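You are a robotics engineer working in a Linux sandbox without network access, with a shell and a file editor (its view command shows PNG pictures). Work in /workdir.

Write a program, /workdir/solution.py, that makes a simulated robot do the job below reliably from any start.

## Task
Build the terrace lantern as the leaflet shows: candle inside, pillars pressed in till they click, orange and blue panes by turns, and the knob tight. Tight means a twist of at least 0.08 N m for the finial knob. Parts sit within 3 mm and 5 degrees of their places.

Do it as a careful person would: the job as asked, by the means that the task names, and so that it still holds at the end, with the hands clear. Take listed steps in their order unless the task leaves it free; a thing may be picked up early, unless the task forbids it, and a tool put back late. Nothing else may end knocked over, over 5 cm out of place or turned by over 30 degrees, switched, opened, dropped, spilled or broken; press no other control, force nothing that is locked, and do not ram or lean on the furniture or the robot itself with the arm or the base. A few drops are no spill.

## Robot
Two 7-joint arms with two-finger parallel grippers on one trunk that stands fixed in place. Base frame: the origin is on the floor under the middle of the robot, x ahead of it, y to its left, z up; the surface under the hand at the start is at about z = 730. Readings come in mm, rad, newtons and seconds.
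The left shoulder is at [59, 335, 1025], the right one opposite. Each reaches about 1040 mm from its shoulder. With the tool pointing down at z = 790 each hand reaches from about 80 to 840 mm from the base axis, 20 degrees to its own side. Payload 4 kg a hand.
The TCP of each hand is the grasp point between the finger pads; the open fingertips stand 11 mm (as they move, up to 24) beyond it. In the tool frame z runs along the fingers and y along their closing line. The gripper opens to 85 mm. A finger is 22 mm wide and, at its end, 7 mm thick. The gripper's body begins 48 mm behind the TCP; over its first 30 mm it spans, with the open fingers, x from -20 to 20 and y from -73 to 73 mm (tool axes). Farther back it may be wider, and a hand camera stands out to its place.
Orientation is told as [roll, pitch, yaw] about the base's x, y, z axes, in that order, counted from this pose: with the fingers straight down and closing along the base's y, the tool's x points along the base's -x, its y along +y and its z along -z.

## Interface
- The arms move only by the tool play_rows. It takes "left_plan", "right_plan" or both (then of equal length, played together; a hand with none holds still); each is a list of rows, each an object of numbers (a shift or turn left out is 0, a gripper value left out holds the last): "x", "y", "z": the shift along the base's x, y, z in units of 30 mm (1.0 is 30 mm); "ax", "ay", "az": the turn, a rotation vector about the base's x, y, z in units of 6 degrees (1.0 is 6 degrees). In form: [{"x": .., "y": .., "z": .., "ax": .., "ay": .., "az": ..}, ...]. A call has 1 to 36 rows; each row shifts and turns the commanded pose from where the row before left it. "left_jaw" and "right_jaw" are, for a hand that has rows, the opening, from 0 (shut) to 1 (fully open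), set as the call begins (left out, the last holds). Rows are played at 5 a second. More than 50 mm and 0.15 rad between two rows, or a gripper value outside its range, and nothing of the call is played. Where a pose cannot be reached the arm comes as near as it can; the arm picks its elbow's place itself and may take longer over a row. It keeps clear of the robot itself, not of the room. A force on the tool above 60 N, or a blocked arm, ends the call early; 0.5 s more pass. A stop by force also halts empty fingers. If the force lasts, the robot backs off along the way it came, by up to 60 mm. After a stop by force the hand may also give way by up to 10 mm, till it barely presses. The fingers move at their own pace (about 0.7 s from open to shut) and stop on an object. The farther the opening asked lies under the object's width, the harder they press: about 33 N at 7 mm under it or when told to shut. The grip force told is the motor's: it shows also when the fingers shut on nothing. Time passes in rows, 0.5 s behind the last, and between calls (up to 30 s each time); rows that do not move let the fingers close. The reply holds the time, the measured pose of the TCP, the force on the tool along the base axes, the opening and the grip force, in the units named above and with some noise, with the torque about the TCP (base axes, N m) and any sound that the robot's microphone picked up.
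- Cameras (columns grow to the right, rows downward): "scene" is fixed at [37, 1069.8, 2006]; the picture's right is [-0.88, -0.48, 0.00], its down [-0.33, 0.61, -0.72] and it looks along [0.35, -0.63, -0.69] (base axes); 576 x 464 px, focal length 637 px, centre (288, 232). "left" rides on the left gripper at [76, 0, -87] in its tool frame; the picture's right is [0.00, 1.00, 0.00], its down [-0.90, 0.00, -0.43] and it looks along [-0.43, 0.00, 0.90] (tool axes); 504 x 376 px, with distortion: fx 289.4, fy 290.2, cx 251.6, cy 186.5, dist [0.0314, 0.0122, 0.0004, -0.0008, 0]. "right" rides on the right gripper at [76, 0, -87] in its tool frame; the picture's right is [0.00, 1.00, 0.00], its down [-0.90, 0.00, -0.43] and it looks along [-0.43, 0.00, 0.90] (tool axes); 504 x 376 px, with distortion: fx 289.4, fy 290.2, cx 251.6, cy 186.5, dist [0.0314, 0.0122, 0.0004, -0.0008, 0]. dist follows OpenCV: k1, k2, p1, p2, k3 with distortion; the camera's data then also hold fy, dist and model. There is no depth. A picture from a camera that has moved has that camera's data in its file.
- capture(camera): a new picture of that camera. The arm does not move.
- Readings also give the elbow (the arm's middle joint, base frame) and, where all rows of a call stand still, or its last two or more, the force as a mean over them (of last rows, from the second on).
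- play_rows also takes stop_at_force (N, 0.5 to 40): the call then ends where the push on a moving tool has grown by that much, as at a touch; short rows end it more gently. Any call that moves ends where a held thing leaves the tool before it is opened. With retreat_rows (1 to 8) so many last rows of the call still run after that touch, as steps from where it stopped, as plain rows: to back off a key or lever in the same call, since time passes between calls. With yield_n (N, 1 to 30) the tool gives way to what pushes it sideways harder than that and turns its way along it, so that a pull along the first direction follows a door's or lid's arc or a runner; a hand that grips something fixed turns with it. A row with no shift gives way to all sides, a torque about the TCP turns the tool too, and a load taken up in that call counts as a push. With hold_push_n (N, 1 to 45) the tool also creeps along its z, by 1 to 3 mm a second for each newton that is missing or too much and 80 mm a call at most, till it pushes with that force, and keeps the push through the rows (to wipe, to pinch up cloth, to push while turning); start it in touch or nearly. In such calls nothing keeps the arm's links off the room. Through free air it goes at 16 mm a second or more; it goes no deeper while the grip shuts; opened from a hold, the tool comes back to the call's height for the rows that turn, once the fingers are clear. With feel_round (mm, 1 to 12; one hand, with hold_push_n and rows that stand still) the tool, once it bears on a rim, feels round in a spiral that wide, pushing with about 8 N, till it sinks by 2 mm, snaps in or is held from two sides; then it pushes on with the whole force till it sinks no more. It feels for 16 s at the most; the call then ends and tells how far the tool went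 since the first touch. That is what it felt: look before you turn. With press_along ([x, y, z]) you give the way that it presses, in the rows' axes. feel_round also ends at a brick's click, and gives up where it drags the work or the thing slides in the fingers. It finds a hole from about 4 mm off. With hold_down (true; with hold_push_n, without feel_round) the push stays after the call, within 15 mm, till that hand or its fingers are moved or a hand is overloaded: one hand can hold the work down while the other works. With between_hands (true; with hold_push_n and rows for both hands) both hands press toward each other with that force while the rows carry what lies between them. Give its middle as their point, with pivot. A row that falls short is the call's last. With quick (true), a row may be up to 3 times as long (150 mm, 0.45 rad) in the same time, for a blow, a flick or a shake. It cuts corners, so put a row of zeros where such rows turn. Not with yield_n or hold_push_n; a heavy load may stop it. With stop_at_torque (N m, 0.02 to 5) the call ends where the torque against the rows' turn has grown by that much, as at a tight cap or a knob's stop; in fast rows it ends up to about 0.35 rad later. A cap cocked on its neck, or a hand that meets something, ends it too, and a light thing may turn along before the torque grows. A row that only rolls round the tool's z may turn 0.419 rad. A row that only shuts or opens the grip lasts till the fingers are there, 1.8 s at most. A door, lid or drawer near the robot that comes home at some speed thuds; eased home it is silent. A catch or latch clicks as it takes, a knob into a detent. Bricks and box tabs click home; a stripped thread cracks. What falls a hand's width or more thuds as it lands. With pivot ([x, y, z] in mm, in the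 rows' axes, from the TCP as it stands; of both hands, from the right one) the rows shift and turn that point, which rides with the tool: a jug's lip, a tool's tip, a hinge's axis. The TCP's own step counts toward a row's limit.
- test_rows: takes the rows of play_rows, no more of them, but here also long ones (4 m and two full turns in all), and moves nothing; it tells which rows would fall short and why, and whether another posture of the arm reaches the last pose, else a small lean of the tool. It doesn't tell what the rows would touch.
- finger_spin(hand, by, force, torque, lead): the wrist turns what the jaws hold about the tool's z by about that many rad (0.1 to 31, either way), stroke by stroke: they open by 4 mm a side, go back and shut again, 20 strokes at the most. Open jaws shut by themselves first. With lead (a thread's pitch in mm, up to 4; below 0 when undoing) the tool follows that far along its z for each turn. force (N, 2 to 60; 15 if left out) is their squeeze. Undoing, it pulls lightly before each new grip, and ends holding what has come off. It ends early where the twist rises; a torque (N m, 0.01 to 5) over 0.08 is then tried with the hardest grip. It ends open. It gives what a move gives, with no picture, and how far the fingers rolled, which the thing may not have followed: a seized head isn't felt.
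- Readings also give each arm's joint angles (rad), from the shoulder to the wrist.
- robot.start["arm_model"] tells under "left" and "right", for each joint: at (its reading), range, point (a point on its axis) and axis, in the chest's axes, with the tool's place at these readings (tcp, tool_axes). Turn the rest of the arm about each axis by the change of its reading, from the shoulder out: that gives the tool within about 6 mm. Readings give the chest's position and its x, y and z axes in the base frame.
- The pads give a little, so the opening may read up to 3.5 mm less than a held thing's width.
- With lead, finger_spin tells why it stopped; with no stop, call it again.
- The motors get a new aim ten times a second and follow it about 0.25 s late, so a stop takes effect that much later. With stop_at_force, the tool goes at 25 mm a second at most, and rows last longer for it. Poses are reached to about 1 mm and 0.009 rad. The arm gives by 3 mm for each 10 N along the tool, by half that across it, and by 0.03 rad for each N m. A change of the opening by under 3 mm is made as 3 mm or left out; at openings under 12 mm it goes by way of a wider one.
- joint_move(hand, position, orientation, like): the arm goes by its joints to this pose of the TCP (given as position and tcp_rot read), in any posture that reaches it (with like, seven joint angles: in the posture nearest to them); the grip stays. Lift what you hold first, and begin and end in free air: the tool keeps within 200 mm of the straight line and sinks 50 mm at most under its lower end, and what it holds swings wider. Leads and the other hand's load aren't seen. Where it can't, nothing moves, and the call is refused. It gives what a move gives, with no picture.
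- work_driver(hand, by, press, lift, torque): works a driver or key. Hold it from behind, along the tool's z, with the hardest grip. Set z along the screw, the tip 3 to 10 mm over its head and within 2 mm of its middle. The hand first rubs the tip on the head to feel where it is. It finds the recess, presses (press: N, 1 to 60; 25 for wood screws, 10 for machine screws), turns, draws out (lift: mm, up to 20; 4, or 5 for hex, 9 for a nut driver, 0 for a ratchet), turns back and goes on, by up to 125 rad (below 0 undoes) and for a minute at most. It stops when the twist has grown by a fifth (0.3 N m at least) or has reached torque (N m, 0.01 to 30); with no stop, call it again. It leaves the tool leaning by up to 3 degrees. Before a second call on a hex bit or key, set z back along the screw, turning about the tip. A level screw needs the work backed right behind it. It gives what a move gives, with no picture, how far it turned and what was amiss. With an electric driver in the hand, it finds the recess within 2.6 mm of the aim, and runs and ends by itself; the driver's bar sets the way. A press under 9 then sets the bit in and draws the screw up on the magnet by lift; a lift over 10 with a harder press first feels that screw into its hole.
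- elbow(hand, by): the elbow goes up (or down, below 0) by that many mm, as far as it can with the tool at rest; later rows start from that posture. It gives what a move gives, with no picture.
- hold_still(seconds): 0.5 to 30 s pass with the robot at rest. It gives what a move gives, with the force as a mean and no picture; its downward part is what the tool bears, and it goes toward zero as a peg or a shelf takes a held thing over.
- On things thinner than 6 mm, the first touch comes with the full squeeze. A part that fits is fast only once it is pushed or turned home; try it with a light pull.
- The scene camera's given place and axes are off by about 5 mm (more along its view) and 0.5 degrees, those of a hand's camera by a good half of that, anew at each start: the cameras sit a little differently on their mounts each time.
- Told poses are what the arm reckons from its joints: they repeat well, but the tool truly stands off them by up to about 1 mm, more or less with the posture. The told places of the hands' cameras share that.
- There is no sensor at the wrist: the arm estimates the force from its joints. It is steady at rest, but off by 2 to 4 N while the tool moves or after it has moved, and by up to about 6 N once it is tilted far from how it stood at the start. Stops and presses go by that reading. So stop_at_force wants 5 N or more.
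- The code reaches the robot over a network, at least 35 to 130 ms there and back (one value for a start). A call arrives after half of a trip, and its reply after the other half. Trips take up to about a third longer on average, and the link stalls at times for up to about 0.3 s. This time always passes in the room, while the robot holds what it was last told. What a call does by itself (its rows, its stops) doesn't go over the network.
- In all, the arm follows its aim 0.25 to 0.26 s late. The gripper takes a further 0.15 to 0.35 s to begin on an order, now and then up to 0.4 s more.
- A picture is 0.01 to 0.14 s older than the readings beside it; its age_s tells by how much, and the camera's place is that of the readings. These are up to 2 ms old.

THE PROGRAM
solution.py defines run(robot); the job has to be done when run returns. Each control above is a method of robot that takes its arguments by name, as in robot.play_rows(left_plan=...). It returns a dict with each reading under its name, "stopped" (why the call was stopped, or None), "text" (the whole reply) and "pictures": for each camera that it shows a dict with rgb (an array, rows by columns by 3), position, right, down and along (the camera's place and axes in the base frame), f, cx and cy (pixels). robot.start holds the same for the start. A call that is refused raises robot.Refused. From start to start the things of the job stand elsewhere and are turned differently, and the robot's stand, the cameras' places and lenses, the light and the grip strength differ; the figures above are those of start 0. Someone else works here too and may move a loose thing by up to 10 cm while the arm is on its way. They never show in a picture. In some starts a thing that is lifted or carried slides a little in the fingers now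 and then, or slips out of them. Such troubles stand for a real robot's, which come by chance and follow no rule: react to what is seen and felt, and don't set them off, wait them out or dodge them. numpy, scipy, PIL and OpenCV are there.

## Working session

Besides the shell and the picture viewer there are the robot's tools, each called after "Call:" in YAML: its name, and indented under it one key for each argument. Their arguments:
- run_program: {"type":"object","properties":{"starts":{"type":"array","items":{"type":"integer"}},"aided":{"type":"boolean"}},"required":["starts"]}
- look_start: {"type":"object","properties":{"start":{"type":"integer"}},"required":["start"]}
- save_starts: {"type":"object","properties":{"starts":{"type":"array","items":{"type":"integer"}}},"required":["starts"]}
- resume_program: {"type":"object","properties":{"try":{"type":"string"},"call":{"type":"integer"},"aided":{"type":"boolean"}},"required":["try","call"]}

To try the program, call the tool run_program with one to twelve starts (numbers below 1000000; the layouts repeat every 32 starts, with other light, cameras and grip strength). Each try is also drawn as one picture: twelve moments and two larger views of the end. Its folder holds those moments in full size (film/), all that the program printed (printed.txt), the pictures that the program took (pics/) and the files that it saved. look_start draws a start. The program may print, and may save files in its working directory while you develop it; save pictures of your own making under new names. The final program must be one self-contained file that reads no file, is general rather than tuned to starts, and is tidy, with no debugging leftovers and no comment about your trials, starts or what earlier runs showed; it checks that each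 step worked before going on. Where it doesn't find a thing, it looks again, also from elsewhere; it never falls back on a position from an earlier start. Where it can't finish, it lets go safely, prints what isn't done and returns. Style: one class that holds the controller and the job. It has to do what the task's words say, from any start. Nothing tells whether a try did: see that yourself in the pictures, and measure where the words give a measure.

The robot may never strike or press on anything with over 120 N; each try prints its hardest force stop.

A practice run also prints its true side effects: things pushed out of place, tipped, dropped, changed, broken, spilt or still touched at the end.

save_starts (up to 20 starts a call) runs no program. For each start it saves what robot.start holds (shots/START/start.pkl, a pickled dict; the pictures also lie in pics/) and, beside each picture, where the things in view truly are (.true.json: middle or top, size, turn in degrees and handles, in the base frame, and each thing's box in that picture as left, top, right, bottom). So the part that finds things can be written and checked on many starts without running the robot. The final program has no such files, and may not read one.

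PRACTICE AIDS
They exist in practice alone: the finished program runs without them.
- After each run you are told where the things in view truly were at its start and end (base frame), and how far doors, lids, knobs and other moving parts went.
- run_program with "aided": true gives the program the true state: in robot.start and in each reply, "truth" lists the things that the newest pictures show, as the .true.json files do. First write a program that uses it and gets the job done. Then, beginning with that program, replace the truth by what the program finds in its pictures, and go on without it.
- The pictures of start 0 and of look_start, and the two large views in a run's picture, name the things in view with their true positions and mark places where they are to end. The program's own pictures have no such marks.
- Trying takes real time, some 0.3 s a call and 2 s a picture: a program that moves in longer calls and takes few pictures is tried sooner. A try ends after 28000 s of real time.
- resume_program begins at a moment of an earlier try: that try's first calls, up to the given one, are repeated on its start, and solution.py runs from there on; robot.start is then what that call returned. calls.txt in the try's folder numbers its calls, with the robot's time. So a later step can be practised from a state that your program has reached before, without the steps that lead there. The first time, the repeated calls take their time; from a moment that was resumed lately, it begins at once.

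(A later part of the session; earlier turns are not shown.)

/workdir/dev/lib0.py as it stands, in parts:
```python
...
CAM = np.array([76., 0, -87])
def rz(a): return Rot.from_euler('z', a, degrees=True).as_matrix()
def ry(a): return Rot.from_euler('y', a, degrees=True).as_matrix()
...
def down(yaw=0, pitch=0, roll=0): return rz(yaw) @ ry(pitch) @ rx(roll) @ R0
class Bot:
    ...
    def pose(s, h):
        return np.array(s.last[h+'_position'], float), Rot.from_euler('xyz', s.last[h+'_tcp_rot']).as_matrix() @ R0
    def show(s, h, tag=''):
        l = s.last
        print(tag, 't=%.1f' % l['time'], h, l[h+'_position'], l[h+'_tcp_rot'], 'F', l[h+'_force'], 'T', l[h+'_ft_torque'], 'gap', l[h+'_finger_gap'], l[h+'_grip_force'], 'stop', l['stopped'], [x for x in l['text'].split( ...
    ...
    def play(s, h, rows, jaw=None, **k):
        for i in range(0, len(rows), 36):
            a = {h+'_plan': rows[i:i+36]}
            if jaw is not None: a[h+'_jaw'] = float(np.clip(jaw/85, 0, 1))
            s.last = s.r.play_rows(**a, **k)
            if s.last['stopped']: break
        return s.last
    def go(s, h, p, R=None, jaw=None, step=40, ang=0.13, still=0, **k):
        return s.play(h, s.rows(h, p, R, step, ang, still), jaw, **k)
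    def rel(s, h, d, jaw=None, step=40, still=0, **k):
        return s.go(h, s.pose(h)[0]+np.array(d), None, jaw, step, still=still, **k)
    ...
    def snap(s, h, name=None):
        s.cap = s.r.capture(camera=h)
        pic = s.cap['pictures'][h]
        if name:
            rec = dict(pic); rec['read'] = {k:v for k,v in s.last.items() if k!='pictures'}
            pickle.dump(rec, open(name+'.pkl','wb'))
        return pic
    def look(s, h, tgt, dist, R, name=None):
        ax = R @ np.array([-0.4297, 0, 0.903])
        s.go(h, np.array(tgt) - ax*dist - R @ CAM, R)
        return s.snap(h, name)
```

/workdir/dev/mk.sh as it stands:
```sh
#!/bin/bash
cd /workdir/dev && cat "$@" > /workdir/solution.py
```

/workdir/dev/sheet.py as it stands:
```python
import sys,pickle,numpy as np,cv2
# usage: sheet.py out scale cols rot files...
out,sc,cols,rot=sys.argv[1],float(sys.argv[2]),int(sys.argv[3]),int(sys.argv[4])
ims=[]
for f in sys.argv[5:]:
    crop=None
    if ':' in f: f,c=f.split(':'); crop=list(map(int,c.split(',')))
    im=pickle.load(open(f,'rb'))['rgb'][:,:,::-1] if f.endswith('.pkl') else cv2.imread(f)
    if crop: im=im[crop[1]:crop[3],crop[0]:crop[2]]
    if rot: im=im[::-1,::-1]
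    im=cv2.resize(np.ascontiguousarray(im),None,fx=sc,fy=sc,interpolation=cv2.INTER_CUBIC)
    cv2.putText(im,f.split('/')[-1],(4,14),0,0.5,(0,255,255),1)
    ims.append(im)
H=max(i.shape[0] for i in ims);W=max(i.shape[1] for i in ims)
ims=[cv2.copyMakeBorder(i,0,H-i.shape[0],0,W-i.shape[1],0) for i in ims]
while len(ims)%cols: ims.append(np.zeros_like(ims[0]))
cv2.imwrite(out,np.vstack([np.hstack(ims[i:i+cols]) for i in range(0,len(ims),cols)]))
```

View /workdir/v/a.png

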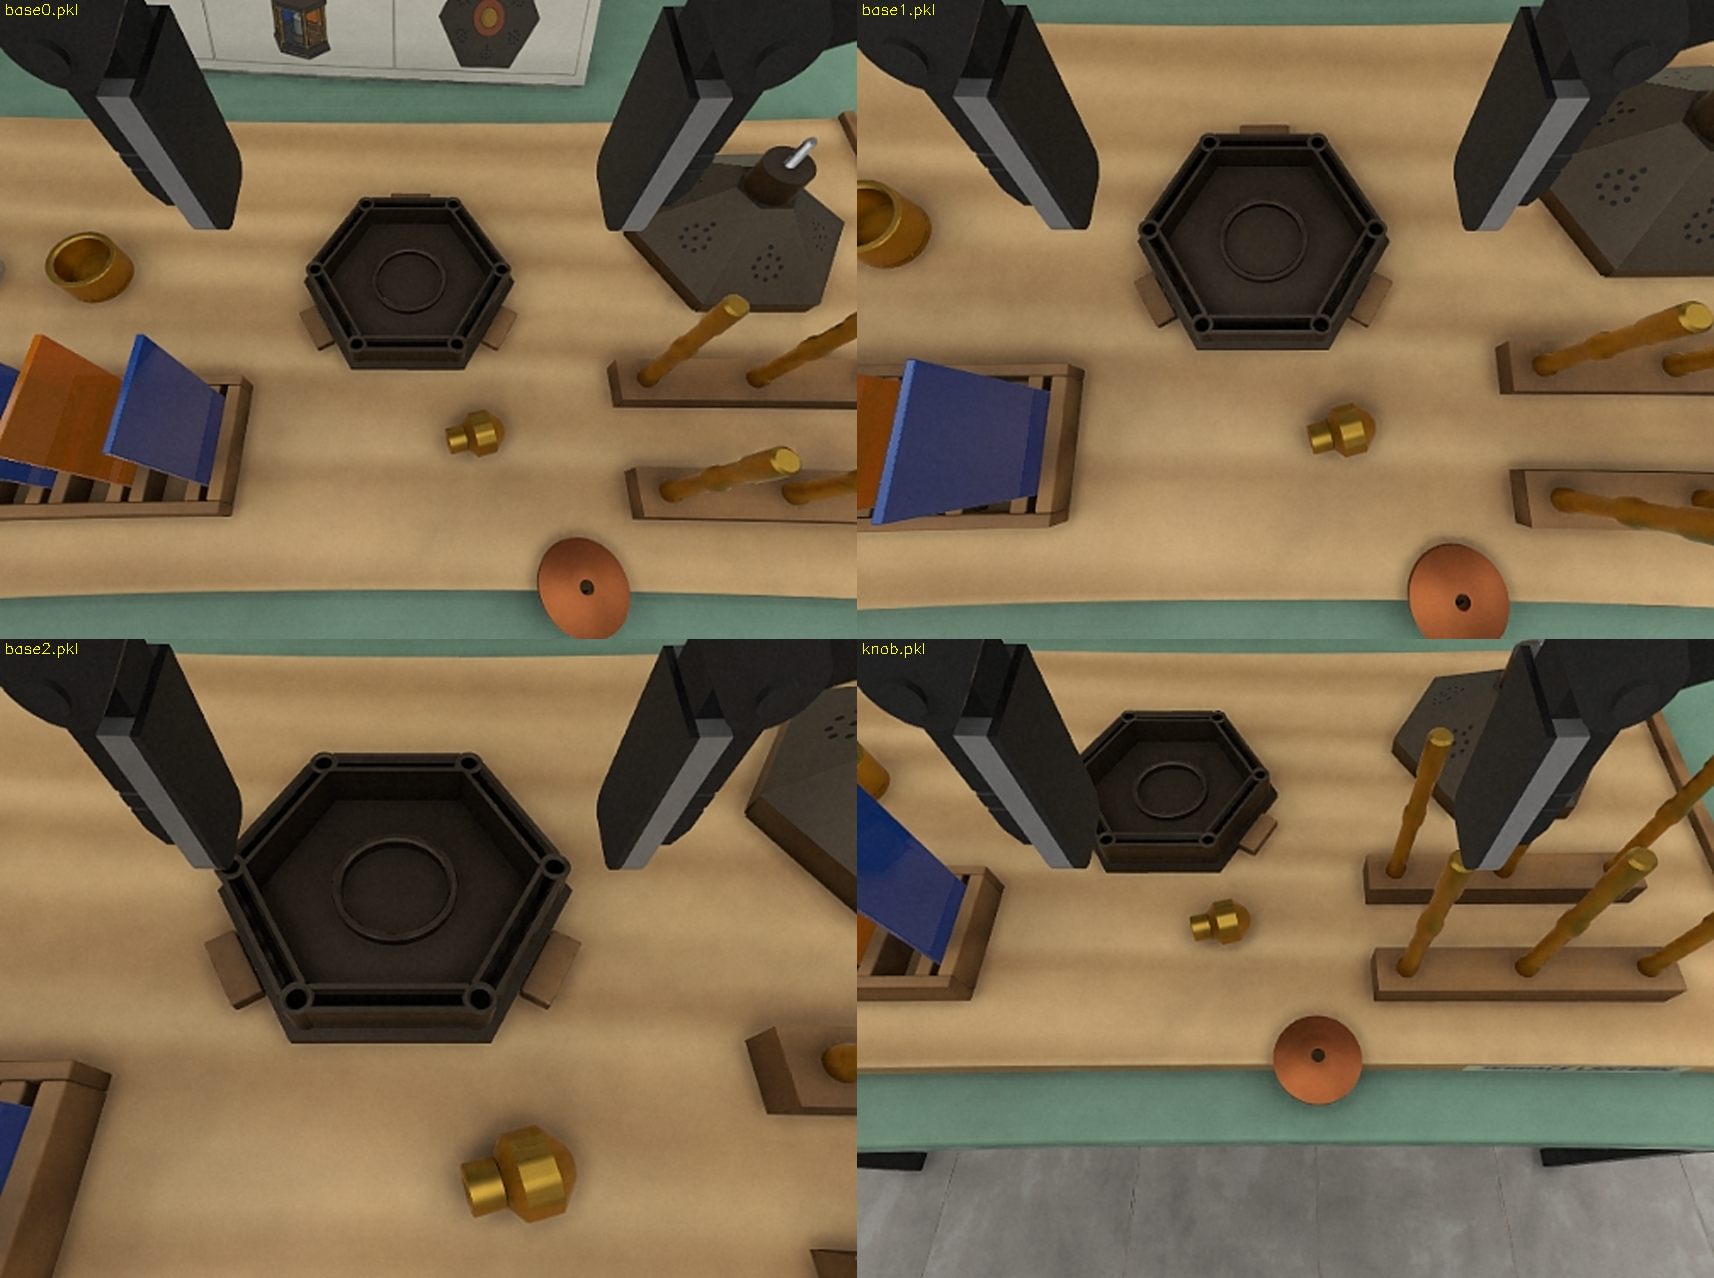

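View /workdir/v/b.png

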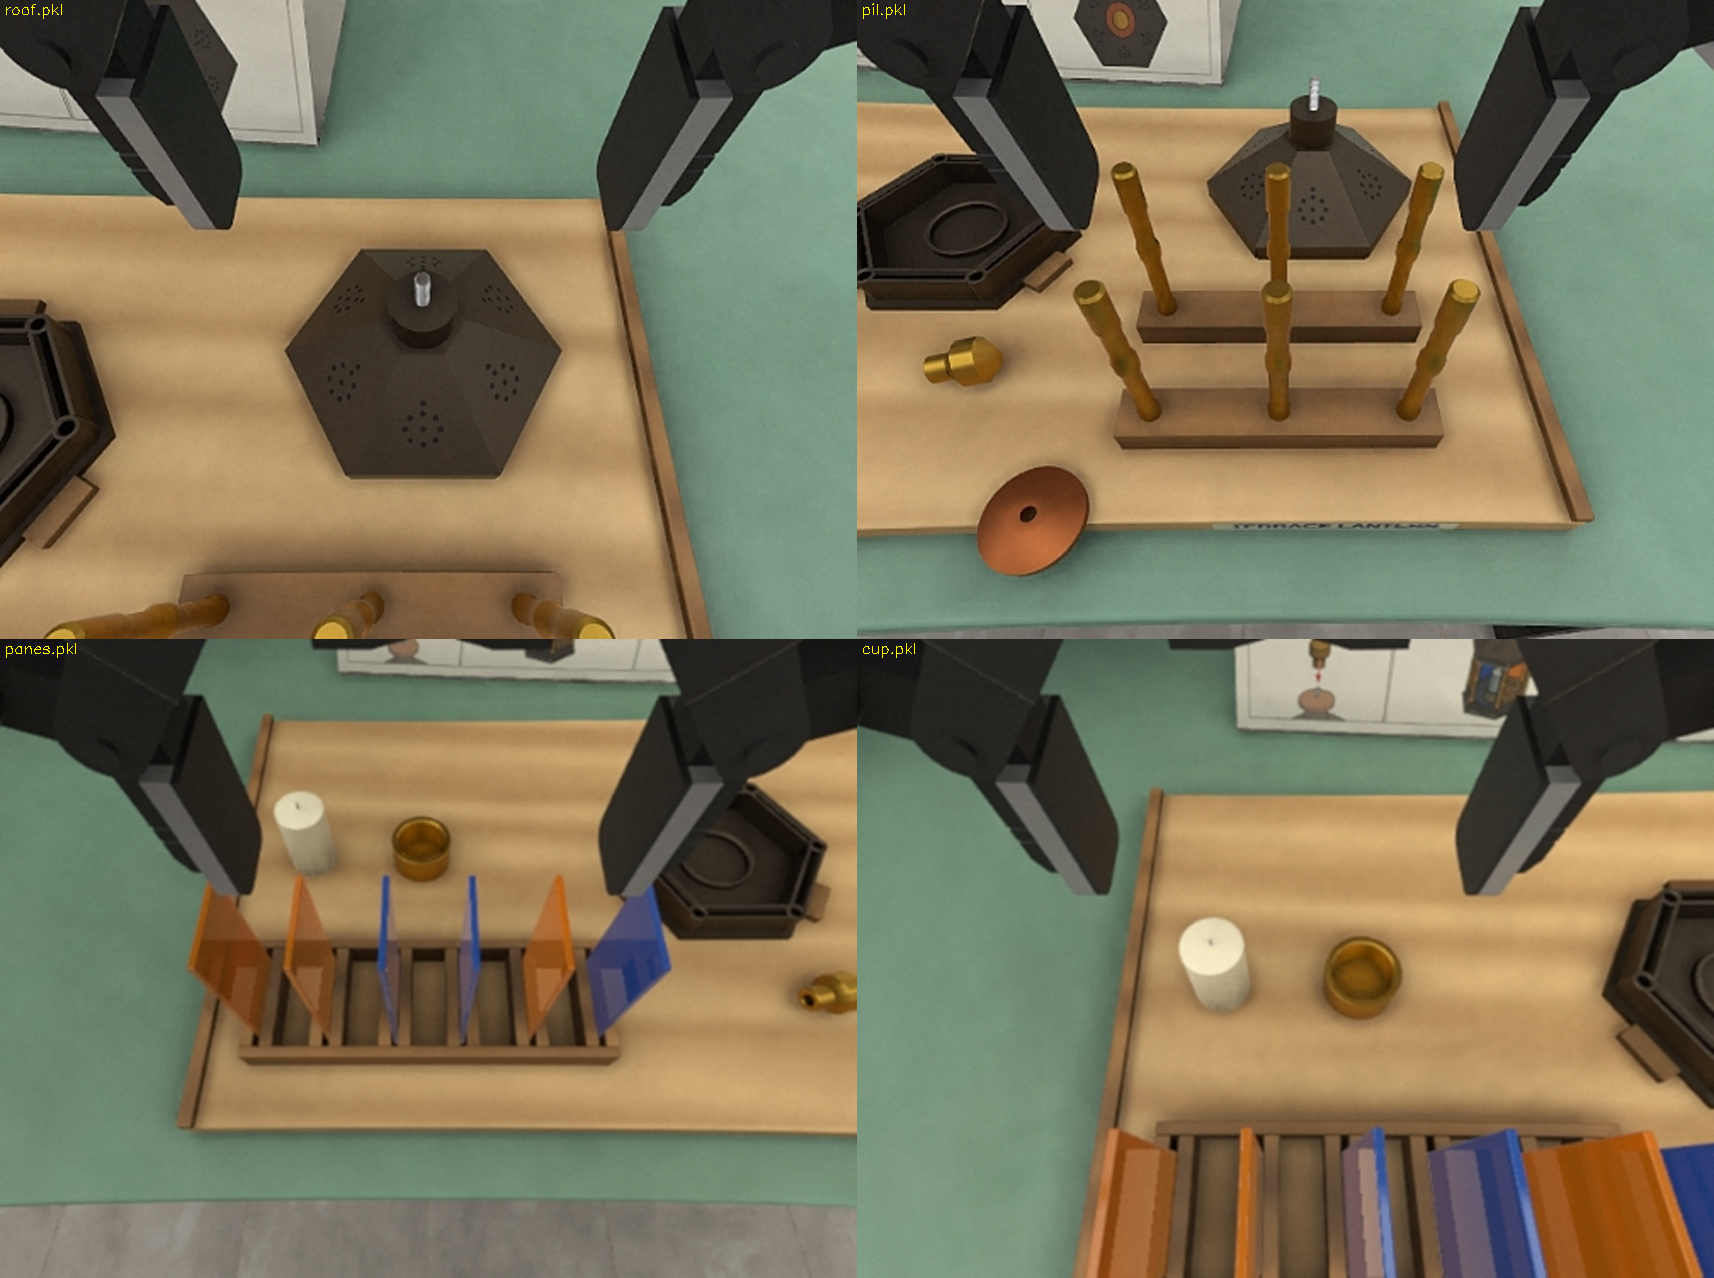

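```bash
cd /workdir; cat > dev/ut.py <<'EOF'
import pickle,json,numpy as np,cv2
def start(s): return pickle.load(open(f'/workdir/shots/{s}/start.pkl','rb'))
def truth(s):
    th={}
    for c in ['scene','left','right']:
        for t in json.load(open(f'/workdir/shots/{s}/pics/000_{c}.true.json'))['things']:
            th[(t['name'],tuple(t['centre']))]=t
    return list(th.values())
def origin(s):
    p=[t['centre'] for t in truth(s) if 'pane' in t['name']]
    p=min(p,key=lambda c:c[1]); return np.array([p[0]-589,p[1]-90,0.])
def proj(pic,P):
    P=np.asarray(P,float); d=P-pic['position']
    z=d@pic['along']; x=d@pic['right']/z; y=d@pic['down']/z
    if 'dist' in pic:
        k1,k2,p1,p2,k3=pic['dist']; r2=x*x+y*y; g=1+k1*r2+k2*r2*r2+k3*r2**3
        x,y=x*g+2*p1*x*y+p2*(r2+2*x*x), y*g+p1*(r2+2*y*y)+2*p2*x*y
    return np.stack([pic['f']*x+pic['cx'],pic.get('fy',pic['f'])*y+pic['cy']],-1)
def ortho(pic,xr,yr,z,res=1.0):
    X,Y=np.meshgrid(np.arange(xr[1],xr[0],-res),np.arange(yr[1],yr[0],-res),indexing='ij')
    uv=proj(pic,np.stack([X,Y,np.full_like(X,z)],-1)).astype(np.float32)
    return cv2.remap(pic['rgb'],uv[...,0],uv[...,1],cv2.INTER_CUBIC)
def grid(ims,cols):
    ims=list(ims)
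    while len(ims)%cols: ims.append(np.zeros_like(ims[0]))
    return np.vstack([np.hstack(ims[i:i+cols]) for i in range(0,len(ims),cols)])
def save(f,im): cv2.imwrite('/workdir/v/'+f,np.ascontiguousarray(im[:,:,::-1]))
EOF
cd dev; python3 -c "
from ut import *
ims=[]
for s in range(32):
    d=start(s);o=origin(s)
    c=min(['left','right'],key=lambda c:abs(d['pictures'][c]['position'][1]-o[1]+50))
    im=ortho(d['pictures'][c],(o[0]+480,o[0]+660),(o[1]-170,o[1]+70),757,0.7)
    cv2.putText(im,str(s),(4,18),0,0.7,(255,0,0),2); ims.append(im)
save('a.png',grid(ims,6))
"
```

```text
(no output)
```

View /workdir/v/a.png

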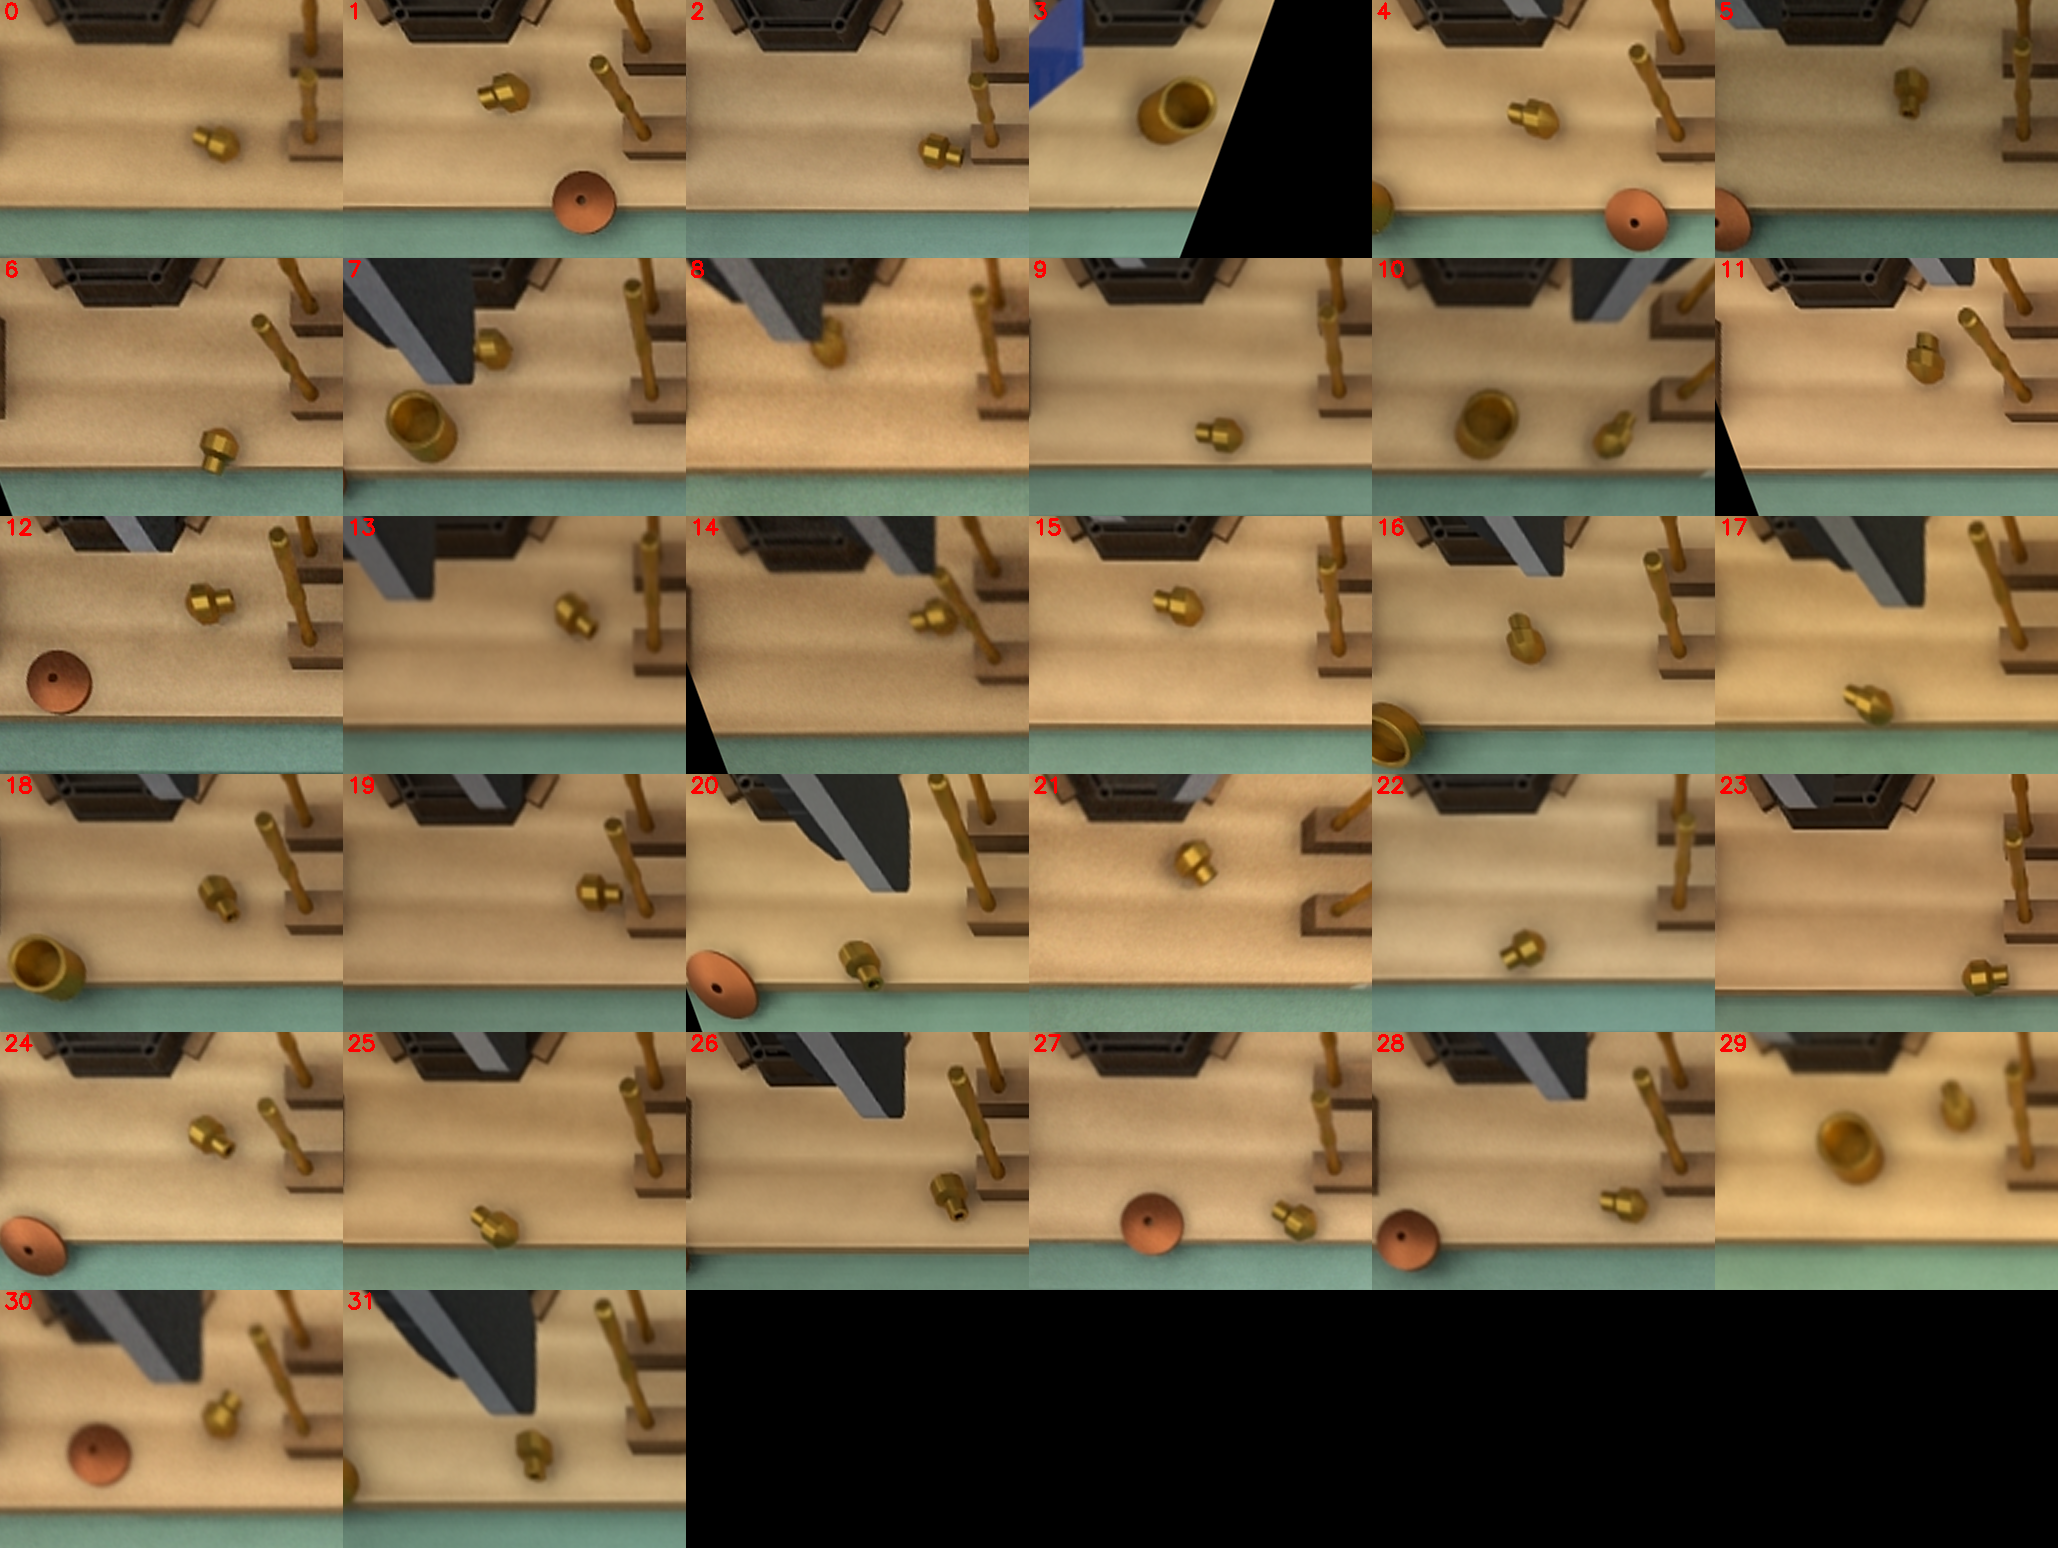

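```bash
cd /workdir/dev && cat >> lib0.py <<'EOF'
def tool(phi, th):
    return rz(phi) @ ry(-th) @ np.diag([1., -1., -1.])
SH={'left':np.array([59.,335,1025]),'right':np.array([59.,-335,1025])}
def reach(h,p,R): return np.linalg.norm(np.array(p)-R[:,2]*309.5-SH[h])
def flip(b,h):
    sg = -1 if h=='right' else 1
    p,R=b.pose(h)
    b.go(h,[450,-sg*-300,1050],down())
    b.play(h,[{'az':sg*3.75}]*8); b.show(h,'flip')
EOF
cat > e2.py <<'EOF'
def run(robot):
    b = Bot(robot)
    b.go('left', [400, 450, 1050], down())
    h='right'
    flip(b,h)
    b.snap('scene')
    B=np.array([684,-10,765])
    i=0
    for phi,th,d in [(25,25,330),(25,25,200),(25,25,160),(0,25,160),(60,25,180),(-20,30,200),(90,25,200),(25,45,170),(25,10,170),(60,45,220),(0,55,200)]:
        R=tool(phi,th)
        b.rel(h,[0,0,90])
        p=B-R@np.array([-0.4297,0,0.903])*d-R@CAM
        b.go(h,[p[0],p[1],b.pose(h)[0][2]],R)
        b.look(h,B,d,R,'b%d'%i); b.show(h,'b%d %d'%(i,reach(h,p,R))); print(b.last[h+'_joint angles']); i+=1
        if i in (3,8): b.snap('scene')
    for n,T,views in [('k',[590,-52,757],[(30,25,200),(30,25,135),(0,25,135),(90,25,135),(0,45,140)]),
                      ('c',[521,-99,750],[(0,25,140),(90,25,140),(0,60,150)]),
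                      ('r',[734,-225,800],[(10,25,220),(10,25,150),(-40,50,200),(10,65,260)]),
                      ('p',[594,-205,820],[(10,25,200),(10,60,200),(0,80,230)])]:
        for i,(phi,th,d) in enumerate(views):
            R=tool(phi,th)
            p0=b.pose(h)[0]; b.go(h,[p0[0],p0[1],max(p0[2],920)])
            p=np.array(T)-R@np.array([-0.4297,0,0.903])*d-R@CAM
            b.go(h,[p[0],p[1],max(920,p[2])],R)
            b.look(h,T,d,R,n+str(i)); b.show(h,'%s%d %d'%(n,i,reach(h,p,R)))
    b.snap('scene')
EOF
./mk.sh lib0.py e2.py
```

```text
(no output)
```

Call:
run_program:
  starts: [1]

```text
start 1: the program ran to its end; ended at 140 s after 111 calls; force stops 0; side effects: none; picture: runs/006_start1/film.png
truly, at the start (base frame, mm): candle cup middle [699.0, 190.0, 756.0], turned -90.0 degrees; candle middle [699.0, 265.0, 770.0], turned -90.0 degrees; orange glass pane middle [589.0, 280.0, 797.0], turned 0.0 degrees; blue glass pane middle [589.0, 204.0, 797.0], turned 0.0 degrees; orange glass pane middle [589.0, 242.0, 797.0], turned 0.0 degrees; blue glass pane middle [589.0, 166.0, 797.0], turned 0.0 degrees; orange glass pane middle [589.0, 128.0, 797.0], turned 0.0 degrees; blue glass pane middle [589.0, 90.0, 797.0], turned 0.0 degrees; lantern roof middle [734.0, -225.0, 786.0], turned -90.0 degrees; copper cowl middle [521.0, -99.0, 749.0], turned 0.0 degrees; lantern pillar middle [564.0, -145.0, 799.0], turned -90.0 degrees; lantern pillar middle [564.0, -205.0, 799.0], turned -90.0 degrees; lantern pillar middle [564.0, -265.0, 799.0], turned -90.0 degrees; lantern pillar middle [624.0, -145.0, 799.0], turned -90.0 degrees; lantern pillar middle [624.0, -205.0, 799.0], turned -90.0 degrees; lantern pillar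 middle [624.0, -265.0, 799.0], turned -90.0 degrees
truly, at the end (base frame, mm): candle cup middle [699.0, 190.0, 756.0], turned -90.0 degrees; candle middle [699.0, 265.0, 770.0], turned -90.0 degrees; orange glass pane middle [589.0, 280.0, 797.0], turned 0.0 degrees; blue glass pane middle [589.0, 204.0, 797.0], turned 0.0 degrees; orange glass pane middle [589.0, 242.0, 797.0], turned 0.0 degrees; blue glass pane middle [589.0, 166.0, 797.0], turned 0.0 degrees; orange glass pane middle [589.0, 128.0, 797.0], turned 0.0 degrees; blue glass pane middle [589.0, 90.0, 797.0], turned 0.0 degrees; lantern roof middle [734.0, -225.0, 786.0], turned -90.0 degrees; copper cowl middle [521.0, -99.0, 749.0], turned 0.0 degrees; lantern pillar middle [564.0, -145.0, 799.0], turned -91.0 degrees; lantern pillar middle [564.0, -205.0, 799.0], turned -90.0 degrees; lantern pillar middle [564.0, -265.0, 799.0], turned -90.0 degrees; lantern pillar middle [624.0, -145.0, 799.0], turned -90.0 degrees; lantern pillar middle [624.0, -205.0, 799.0], turned -90.0 degrees; lantern pillar middle [624.0, -265.0, 799.0], turned -90.0 degrees
t joints allow a turn about the tool's z of: [4.363, -5.76]"]
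c0 383 t=96.0 right [490.1, -98.9, 778.3] [0.005, 0.433, 3.142] F [-0.5, -1.9, 2.3] T [0.34, 0.24, 0.02] gap 85.2 0.0 stop None ["right joints allow a turn about the tool's z of: [4.363, -1.92]"]
c1 469 t=101.9 right [516.2, -124.7, 917.6] [0.005, 0.438, -1.813] F [1.2, -1.7, 0.4] T [0.2, 0.26, 0.15] gap 85.2 0.0 stop None ['right hand out of reach, approached as far as the arm can: row 1 (row 1: joint 7 at its end (1 is at the shoulder); short by 34.0 mm and 0.052 rad)', "right joints allow a turn about the tool's z of: [6.109, 0.0]"]
c2 297 t=107.5 right [473.1, -99.3, 764.0] [0.007, 1.049, -3.14] F [2.1, -1.9, 2.4] T [0.17, 0.6, 0.24] gap 85.2 0.0 stop None ["right joints allow a turn about the tool's z of: [3.316, -4.712]"]
r0 548 t=112.6 right [703.4, -229.5, 909.5] [0.005, 0.431, -2.964] F [2.0, -1.4, -0.1] T [0.15, 0.33, 0.06] gap 85.2 0.1 stop None ["right joints allow a turn about the tool's z of: [6.109, -0.698]"]
r1 530 t=115.5 right [703.3, -228.8, 839.9] [-0.002, 0.438, -2.966] F [0.6, -0.3, 1.5] T [-0.06, 0.33, -0.11] gap 85.2 0.0 stop None ["right joints allow a turn about the tool's z of: [6.109, -0.698]"]
r2 539 t=120.0 right [683.9, -183.0, 867.6] [0.004, 0.878, 2.443] F [2.7, -1.6, 1.1] T [0.26, 0.41, -0.09] gap 85.2 0.1 stop None ["right joints allow a turn about the tool's z of: [3.84, -2.094]"]
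r3 284 t=125.0 right [617.7, -245.6, 894.9] [-0.003, 1.141, -2.97] F [1.3, -2.6, 2.1] T [0.02, 0.44, 0.28] gap 85.2 0.1 stop None ["right joints allow a turn about the tool's z of: [5.411, -5.411]"]
p0 422 t=131.5 right [564.3, -210.3, 908.8] [-0.002, 0.438, -2.962] F [0.4, -1.9, 1.6] T [0.24, 0.26, 0.17] gap 85.2 0.0 stop None ["right joints allow a turn about the tool's z of: [5.934, -1.047]"]
p1 208 t=136.8 right [526.7, -216.0, 917.9] [-0.005, 0.97, -2.971] F [1.5, -0.3, 1.4] T [-0.1, 0.39, 0.14] gap 85.2 0.1 stop None ['right hand out of reach, approached as far as the arm can: row 1 (row 1: joint 4 at its end (1 is at the shoulder); short by 20.0 mm and 0.035 rad)', "right joints allow a turn about the tool's z of: [4.538, -2.269]"]
p2 204 t=139.3 right [526.9, -215.6, 920.3] [0.005, 0.978, -2.972] F [1.6, -0.3, 2.2] T [-0.11, 0.43, 0.11] gap 85.2 0.0 stop None ['right hand out of reach, approached as far as the arm can: row 1 (row 1: joint 4 at its end (1 is at the shoulder); short by 19.0 mm and 0.105 rad)', "right joints allow a turn about the tool's z of: [4.538, -2.269]"]
```

```bash
cd /workdir; R=runs/006_start1; head -32 $R/printed.txt | cut -c1-400;  python3 dev/sheet.py v/a.png 1.2 3 0 $R/b{0,1,2,3,4,5,7,8,10}.pkl;  python3 dev/sheet.py v/b.png 1.2 3 0 $R/k{1,2,4}.pkl $R/c{0,2}.pkl $R/r{1,2,3}.pkl $R/p1.pkl
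```

```text
flip t=6.2 right [449.9, -299.1, 1050.8] [-0.003, 0.0, 3.14] F [-0.2, -1.3, -1.0] T [0.22, -0.07, -0.05] gap 85.2 0.1 stop None ["right joints allow a turn about the tool's z of: [4.014, -2.967]"]
b0 594 t=12.8 right [657.2, -21.2, 984.3] [0.0, 0.435, -2.705] F [1.2, -2.3, 0.9] T [0.21, 0.28, 0.16] gap 85.2 0.1 stop None ["right joints allow a turn about the tool's z of: [3.665, -3.665]"]
[0.92, 0.716, 0.831, 1.302, -0.695, 0.935, 0.41]
b1 554 t=16.8 right [656.1, -23.8, 853.9] [0.0, 0.435, -2.707] F [2.4, -0.7, -0.5] T [-0.04, 0.36, 0.08] gap 85.2 0.1 stop None ["right joints allow a turn about the tool's z of: [3.84, -3.84]"]
[0.867, 0.848, 0.695, 1.485, -0.88, 0.642, 0.602]
b2 547 t=21.0 right [656.0, -22.7, 814.6] [0.003, 0.436, -2.705] F [0.5, -0.9, 2.0] T [0.08, 0.35, -0.09] gap 85.2 0.0 stop None ["right joints allow a turn about the tool's z of: [3.84, -3.84]"]
[0.841, 0.897, 0.632, 1.511, -0.935, 0.557, 0.661]
b3 570 t=25.8 right [653.5, -9.8, 815.6] [0.0, 0.434, -3.138] F [2.1, -2.3, -0.7] T [0.3, 0.31, 0.0] gap 85.2 0.0 stop None ["right joints allow a turn about the tool's z of: [3.142, -4.363]"]
[1.061, 1.023, 0.904, 1.419, -0.841, 0.677, -0.01]
b4 581 t=30.4 right [669.2, -37.0, 832.7] [0.0, 0.436, -2.102] F [0.5, -0.7, 1.2] T [0.09, 0.15, 0.14] gap 85.2 0.0 stop None ["right joints allow a turn about the tool's z of: [4.538, -2.967]"]
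[0.532, 0.881, 0.403, 1.356, -0.888, 0.798, 1.319]
b5 598 t=35.6 right [647.9, 3.0, 850.9] [-0.004, 0.522, 2.792] F [0.2, -1.8, 1.7] T [0.21, 0.3, 0.05] gap 85.2 0.0 stop None ["right joints allow a turn about the tool's z of: [2.618, -4.712]"]
[1.225, 1.136, 1.171, 1.304, -0.766, 0.874, -0.546]
b6 655 t=42.5 right [684.0, -39.9, 854.1] [0.002, 0.434, -1.573] F [0.8, -2.0, 0.0] T [0.14, 0.21, 0.02] gap 85.2 0.1 stop None ["right joints allow a turn about the tool's z of: [4.887, -2.094]"]
[0.389, 1.005, 0.351, 0.976, -0.78, 1.206, 1.656]
b7 436 t=49.2 right [639.9, -30.9, 809.5] [-0.004, 0.785, -2.705] F [1.3, -1.0, 1.0] T [0.06, 0.31, 0.24] gap 85.2 0.0 stop None ["right joints allow a turn about the tool's z of: [5.585, -5.76]"]
[0.141, 0.899, -0.529, 1.895, -0.679, -0.518, 0.871]
b8 645 t=54.9 right [670.4, -15.0, 829.3] [0.0, 0.173, -2.707] F [1.9, -0.7, 1.5] T [0.08, 0.36, -0.02] gap 85.2 0.1 stop None ["right joints allow a turn about the tool's z of: [3.491, -3.491]"]
[0.586, 0.974, 0.257, 1.03, -0.25, 0.991, 0.098]
b9 491 t=59.9 right [651.5, -67.1, 857.3] [0.002, 0.789, -2.091] F [0.9, -2.0, 0.5] T [0.11, 0.2, 0.33] gap 85.2 0.1 stop None ["right joints allow a turn about the tool's z of: [5.061, -3.142]"]
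[-0.297, 0.937, -0.75, 1.689, -0.302, 0.185, 1.278]
b10 443 t=65.9 right [613.1, -9.2, 826.9] [-0.002, 0.96, -3.14] F [0.7, -1.6, 2.0] T [0.12, 0.45, 0.17] gap 85.2 0.0 stop None ["right joints allow a turn about the tool's z of: [4.712, -5.934]"]
[0.635, 0.895, -0.265, 1.885, -1.084, -0.902, 0.531]
k0 452 t=72.2 right [564.2, -68.2, 847.2] [0.0, 0.435, -2.618] F [-0.5, 0.0, 0.4] T [-0.12, 0.03, 0.04] gap 85.2 0.1 stop None ["right joints allow a turn about the tool's z of: [6.109, -0.873]"]
k1 441 t=75.5 right [564.1, -66.1, 782.5] [0.002, 0.434, -2.611] F [3.2, -0.6, 3.5] T [-0.03, 0.36, 0.44] gap 85.2 0.4 stop None ["right joints allow a turn about the tool's z of: [6.109, -1.047]"]
k2 466 t=80.7 right [558.9, -50.9, 782.4] [0.002, 0.435, -3.14] F [0.5, -0.2, 1.8] T [-0.06, 0.25, -0.14] gap 85.2 0.0 stop None ["right joints allow a turn about the tool's z of: [5.411, -1.745]"]
k3 545 t=86.6 right [582.5, -75.4, 918.0] [-0.005, 0.433, -1.948] F [1.3, -3.3, 0.6] T [0.32, 0.36, 0.17] gap 85.2 0.0 stop None ['right hand out of reach, approached as far as the arm can: row 1 (row 1: joint 7 at its end (1 is at the shoulder); short by 33.0 mm and 0.087 rad)', "right joints allow a turn about the tool's z of: [6.109, 0.0]"]
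k4 394 t=91.7 right [551.2, -51.8, 772.2] [0.001, 0.782, -3.136] F [1.1, -2.2, 1.9] T [0.28, 0.46, 0.17] gap 85.2 0.0 stop None ["right joints allow a turn about the tool's z of: [4.363, -5.76]"]
c0 383 t=96.0 right [490.1, -98.9, 778.3] [0.005, 0.433, 3.142] F [-0.5, -1.9, 2.3] T [0.34, 0.24, 0.02] gap 85.2 0.0 stop None ["right joints allow a turn about the tool's z of: [4.363, -1.92]"]
c1 469 t=101.9 right [516.2, -124.7, 917.6] [0.005, 0.438, -1.813] F [1.2, -1.7, 0.4] T [0.2, 0.26, 0.15] gap 85.2 0.0 stop None ['right hand out of reach, approached as far as the arm can: row 1 (row 1: joint 7 at its end (1 is at the shoulder); short by 34.0 mm and 0.052 rad)', "right joints allow a turn about the tool's z of: [6.109, 0.0]"]
c2 297 t=107.5 right [473.1, -99.3, 764.0] [0.007, 1.049, -3.14] F [2.1, -1.9, 2.4] T [0.17, 0.6, 0.24] gap 85.2 0.0 stop None ["right joints allow a turn about the tool's z of: [3.316, -4.712]"]
r0 548 t=112.6 right [703.4, -229.5, 909.5] [0.005, 0.431, -2.964] F [2.0, -1.4, -0.1] T [0.15, 0.33, 0.06] gap 85.2 0.1 stop None ["right joints allow a turn about the tool's z of: [6.109, -0.698]"]
```

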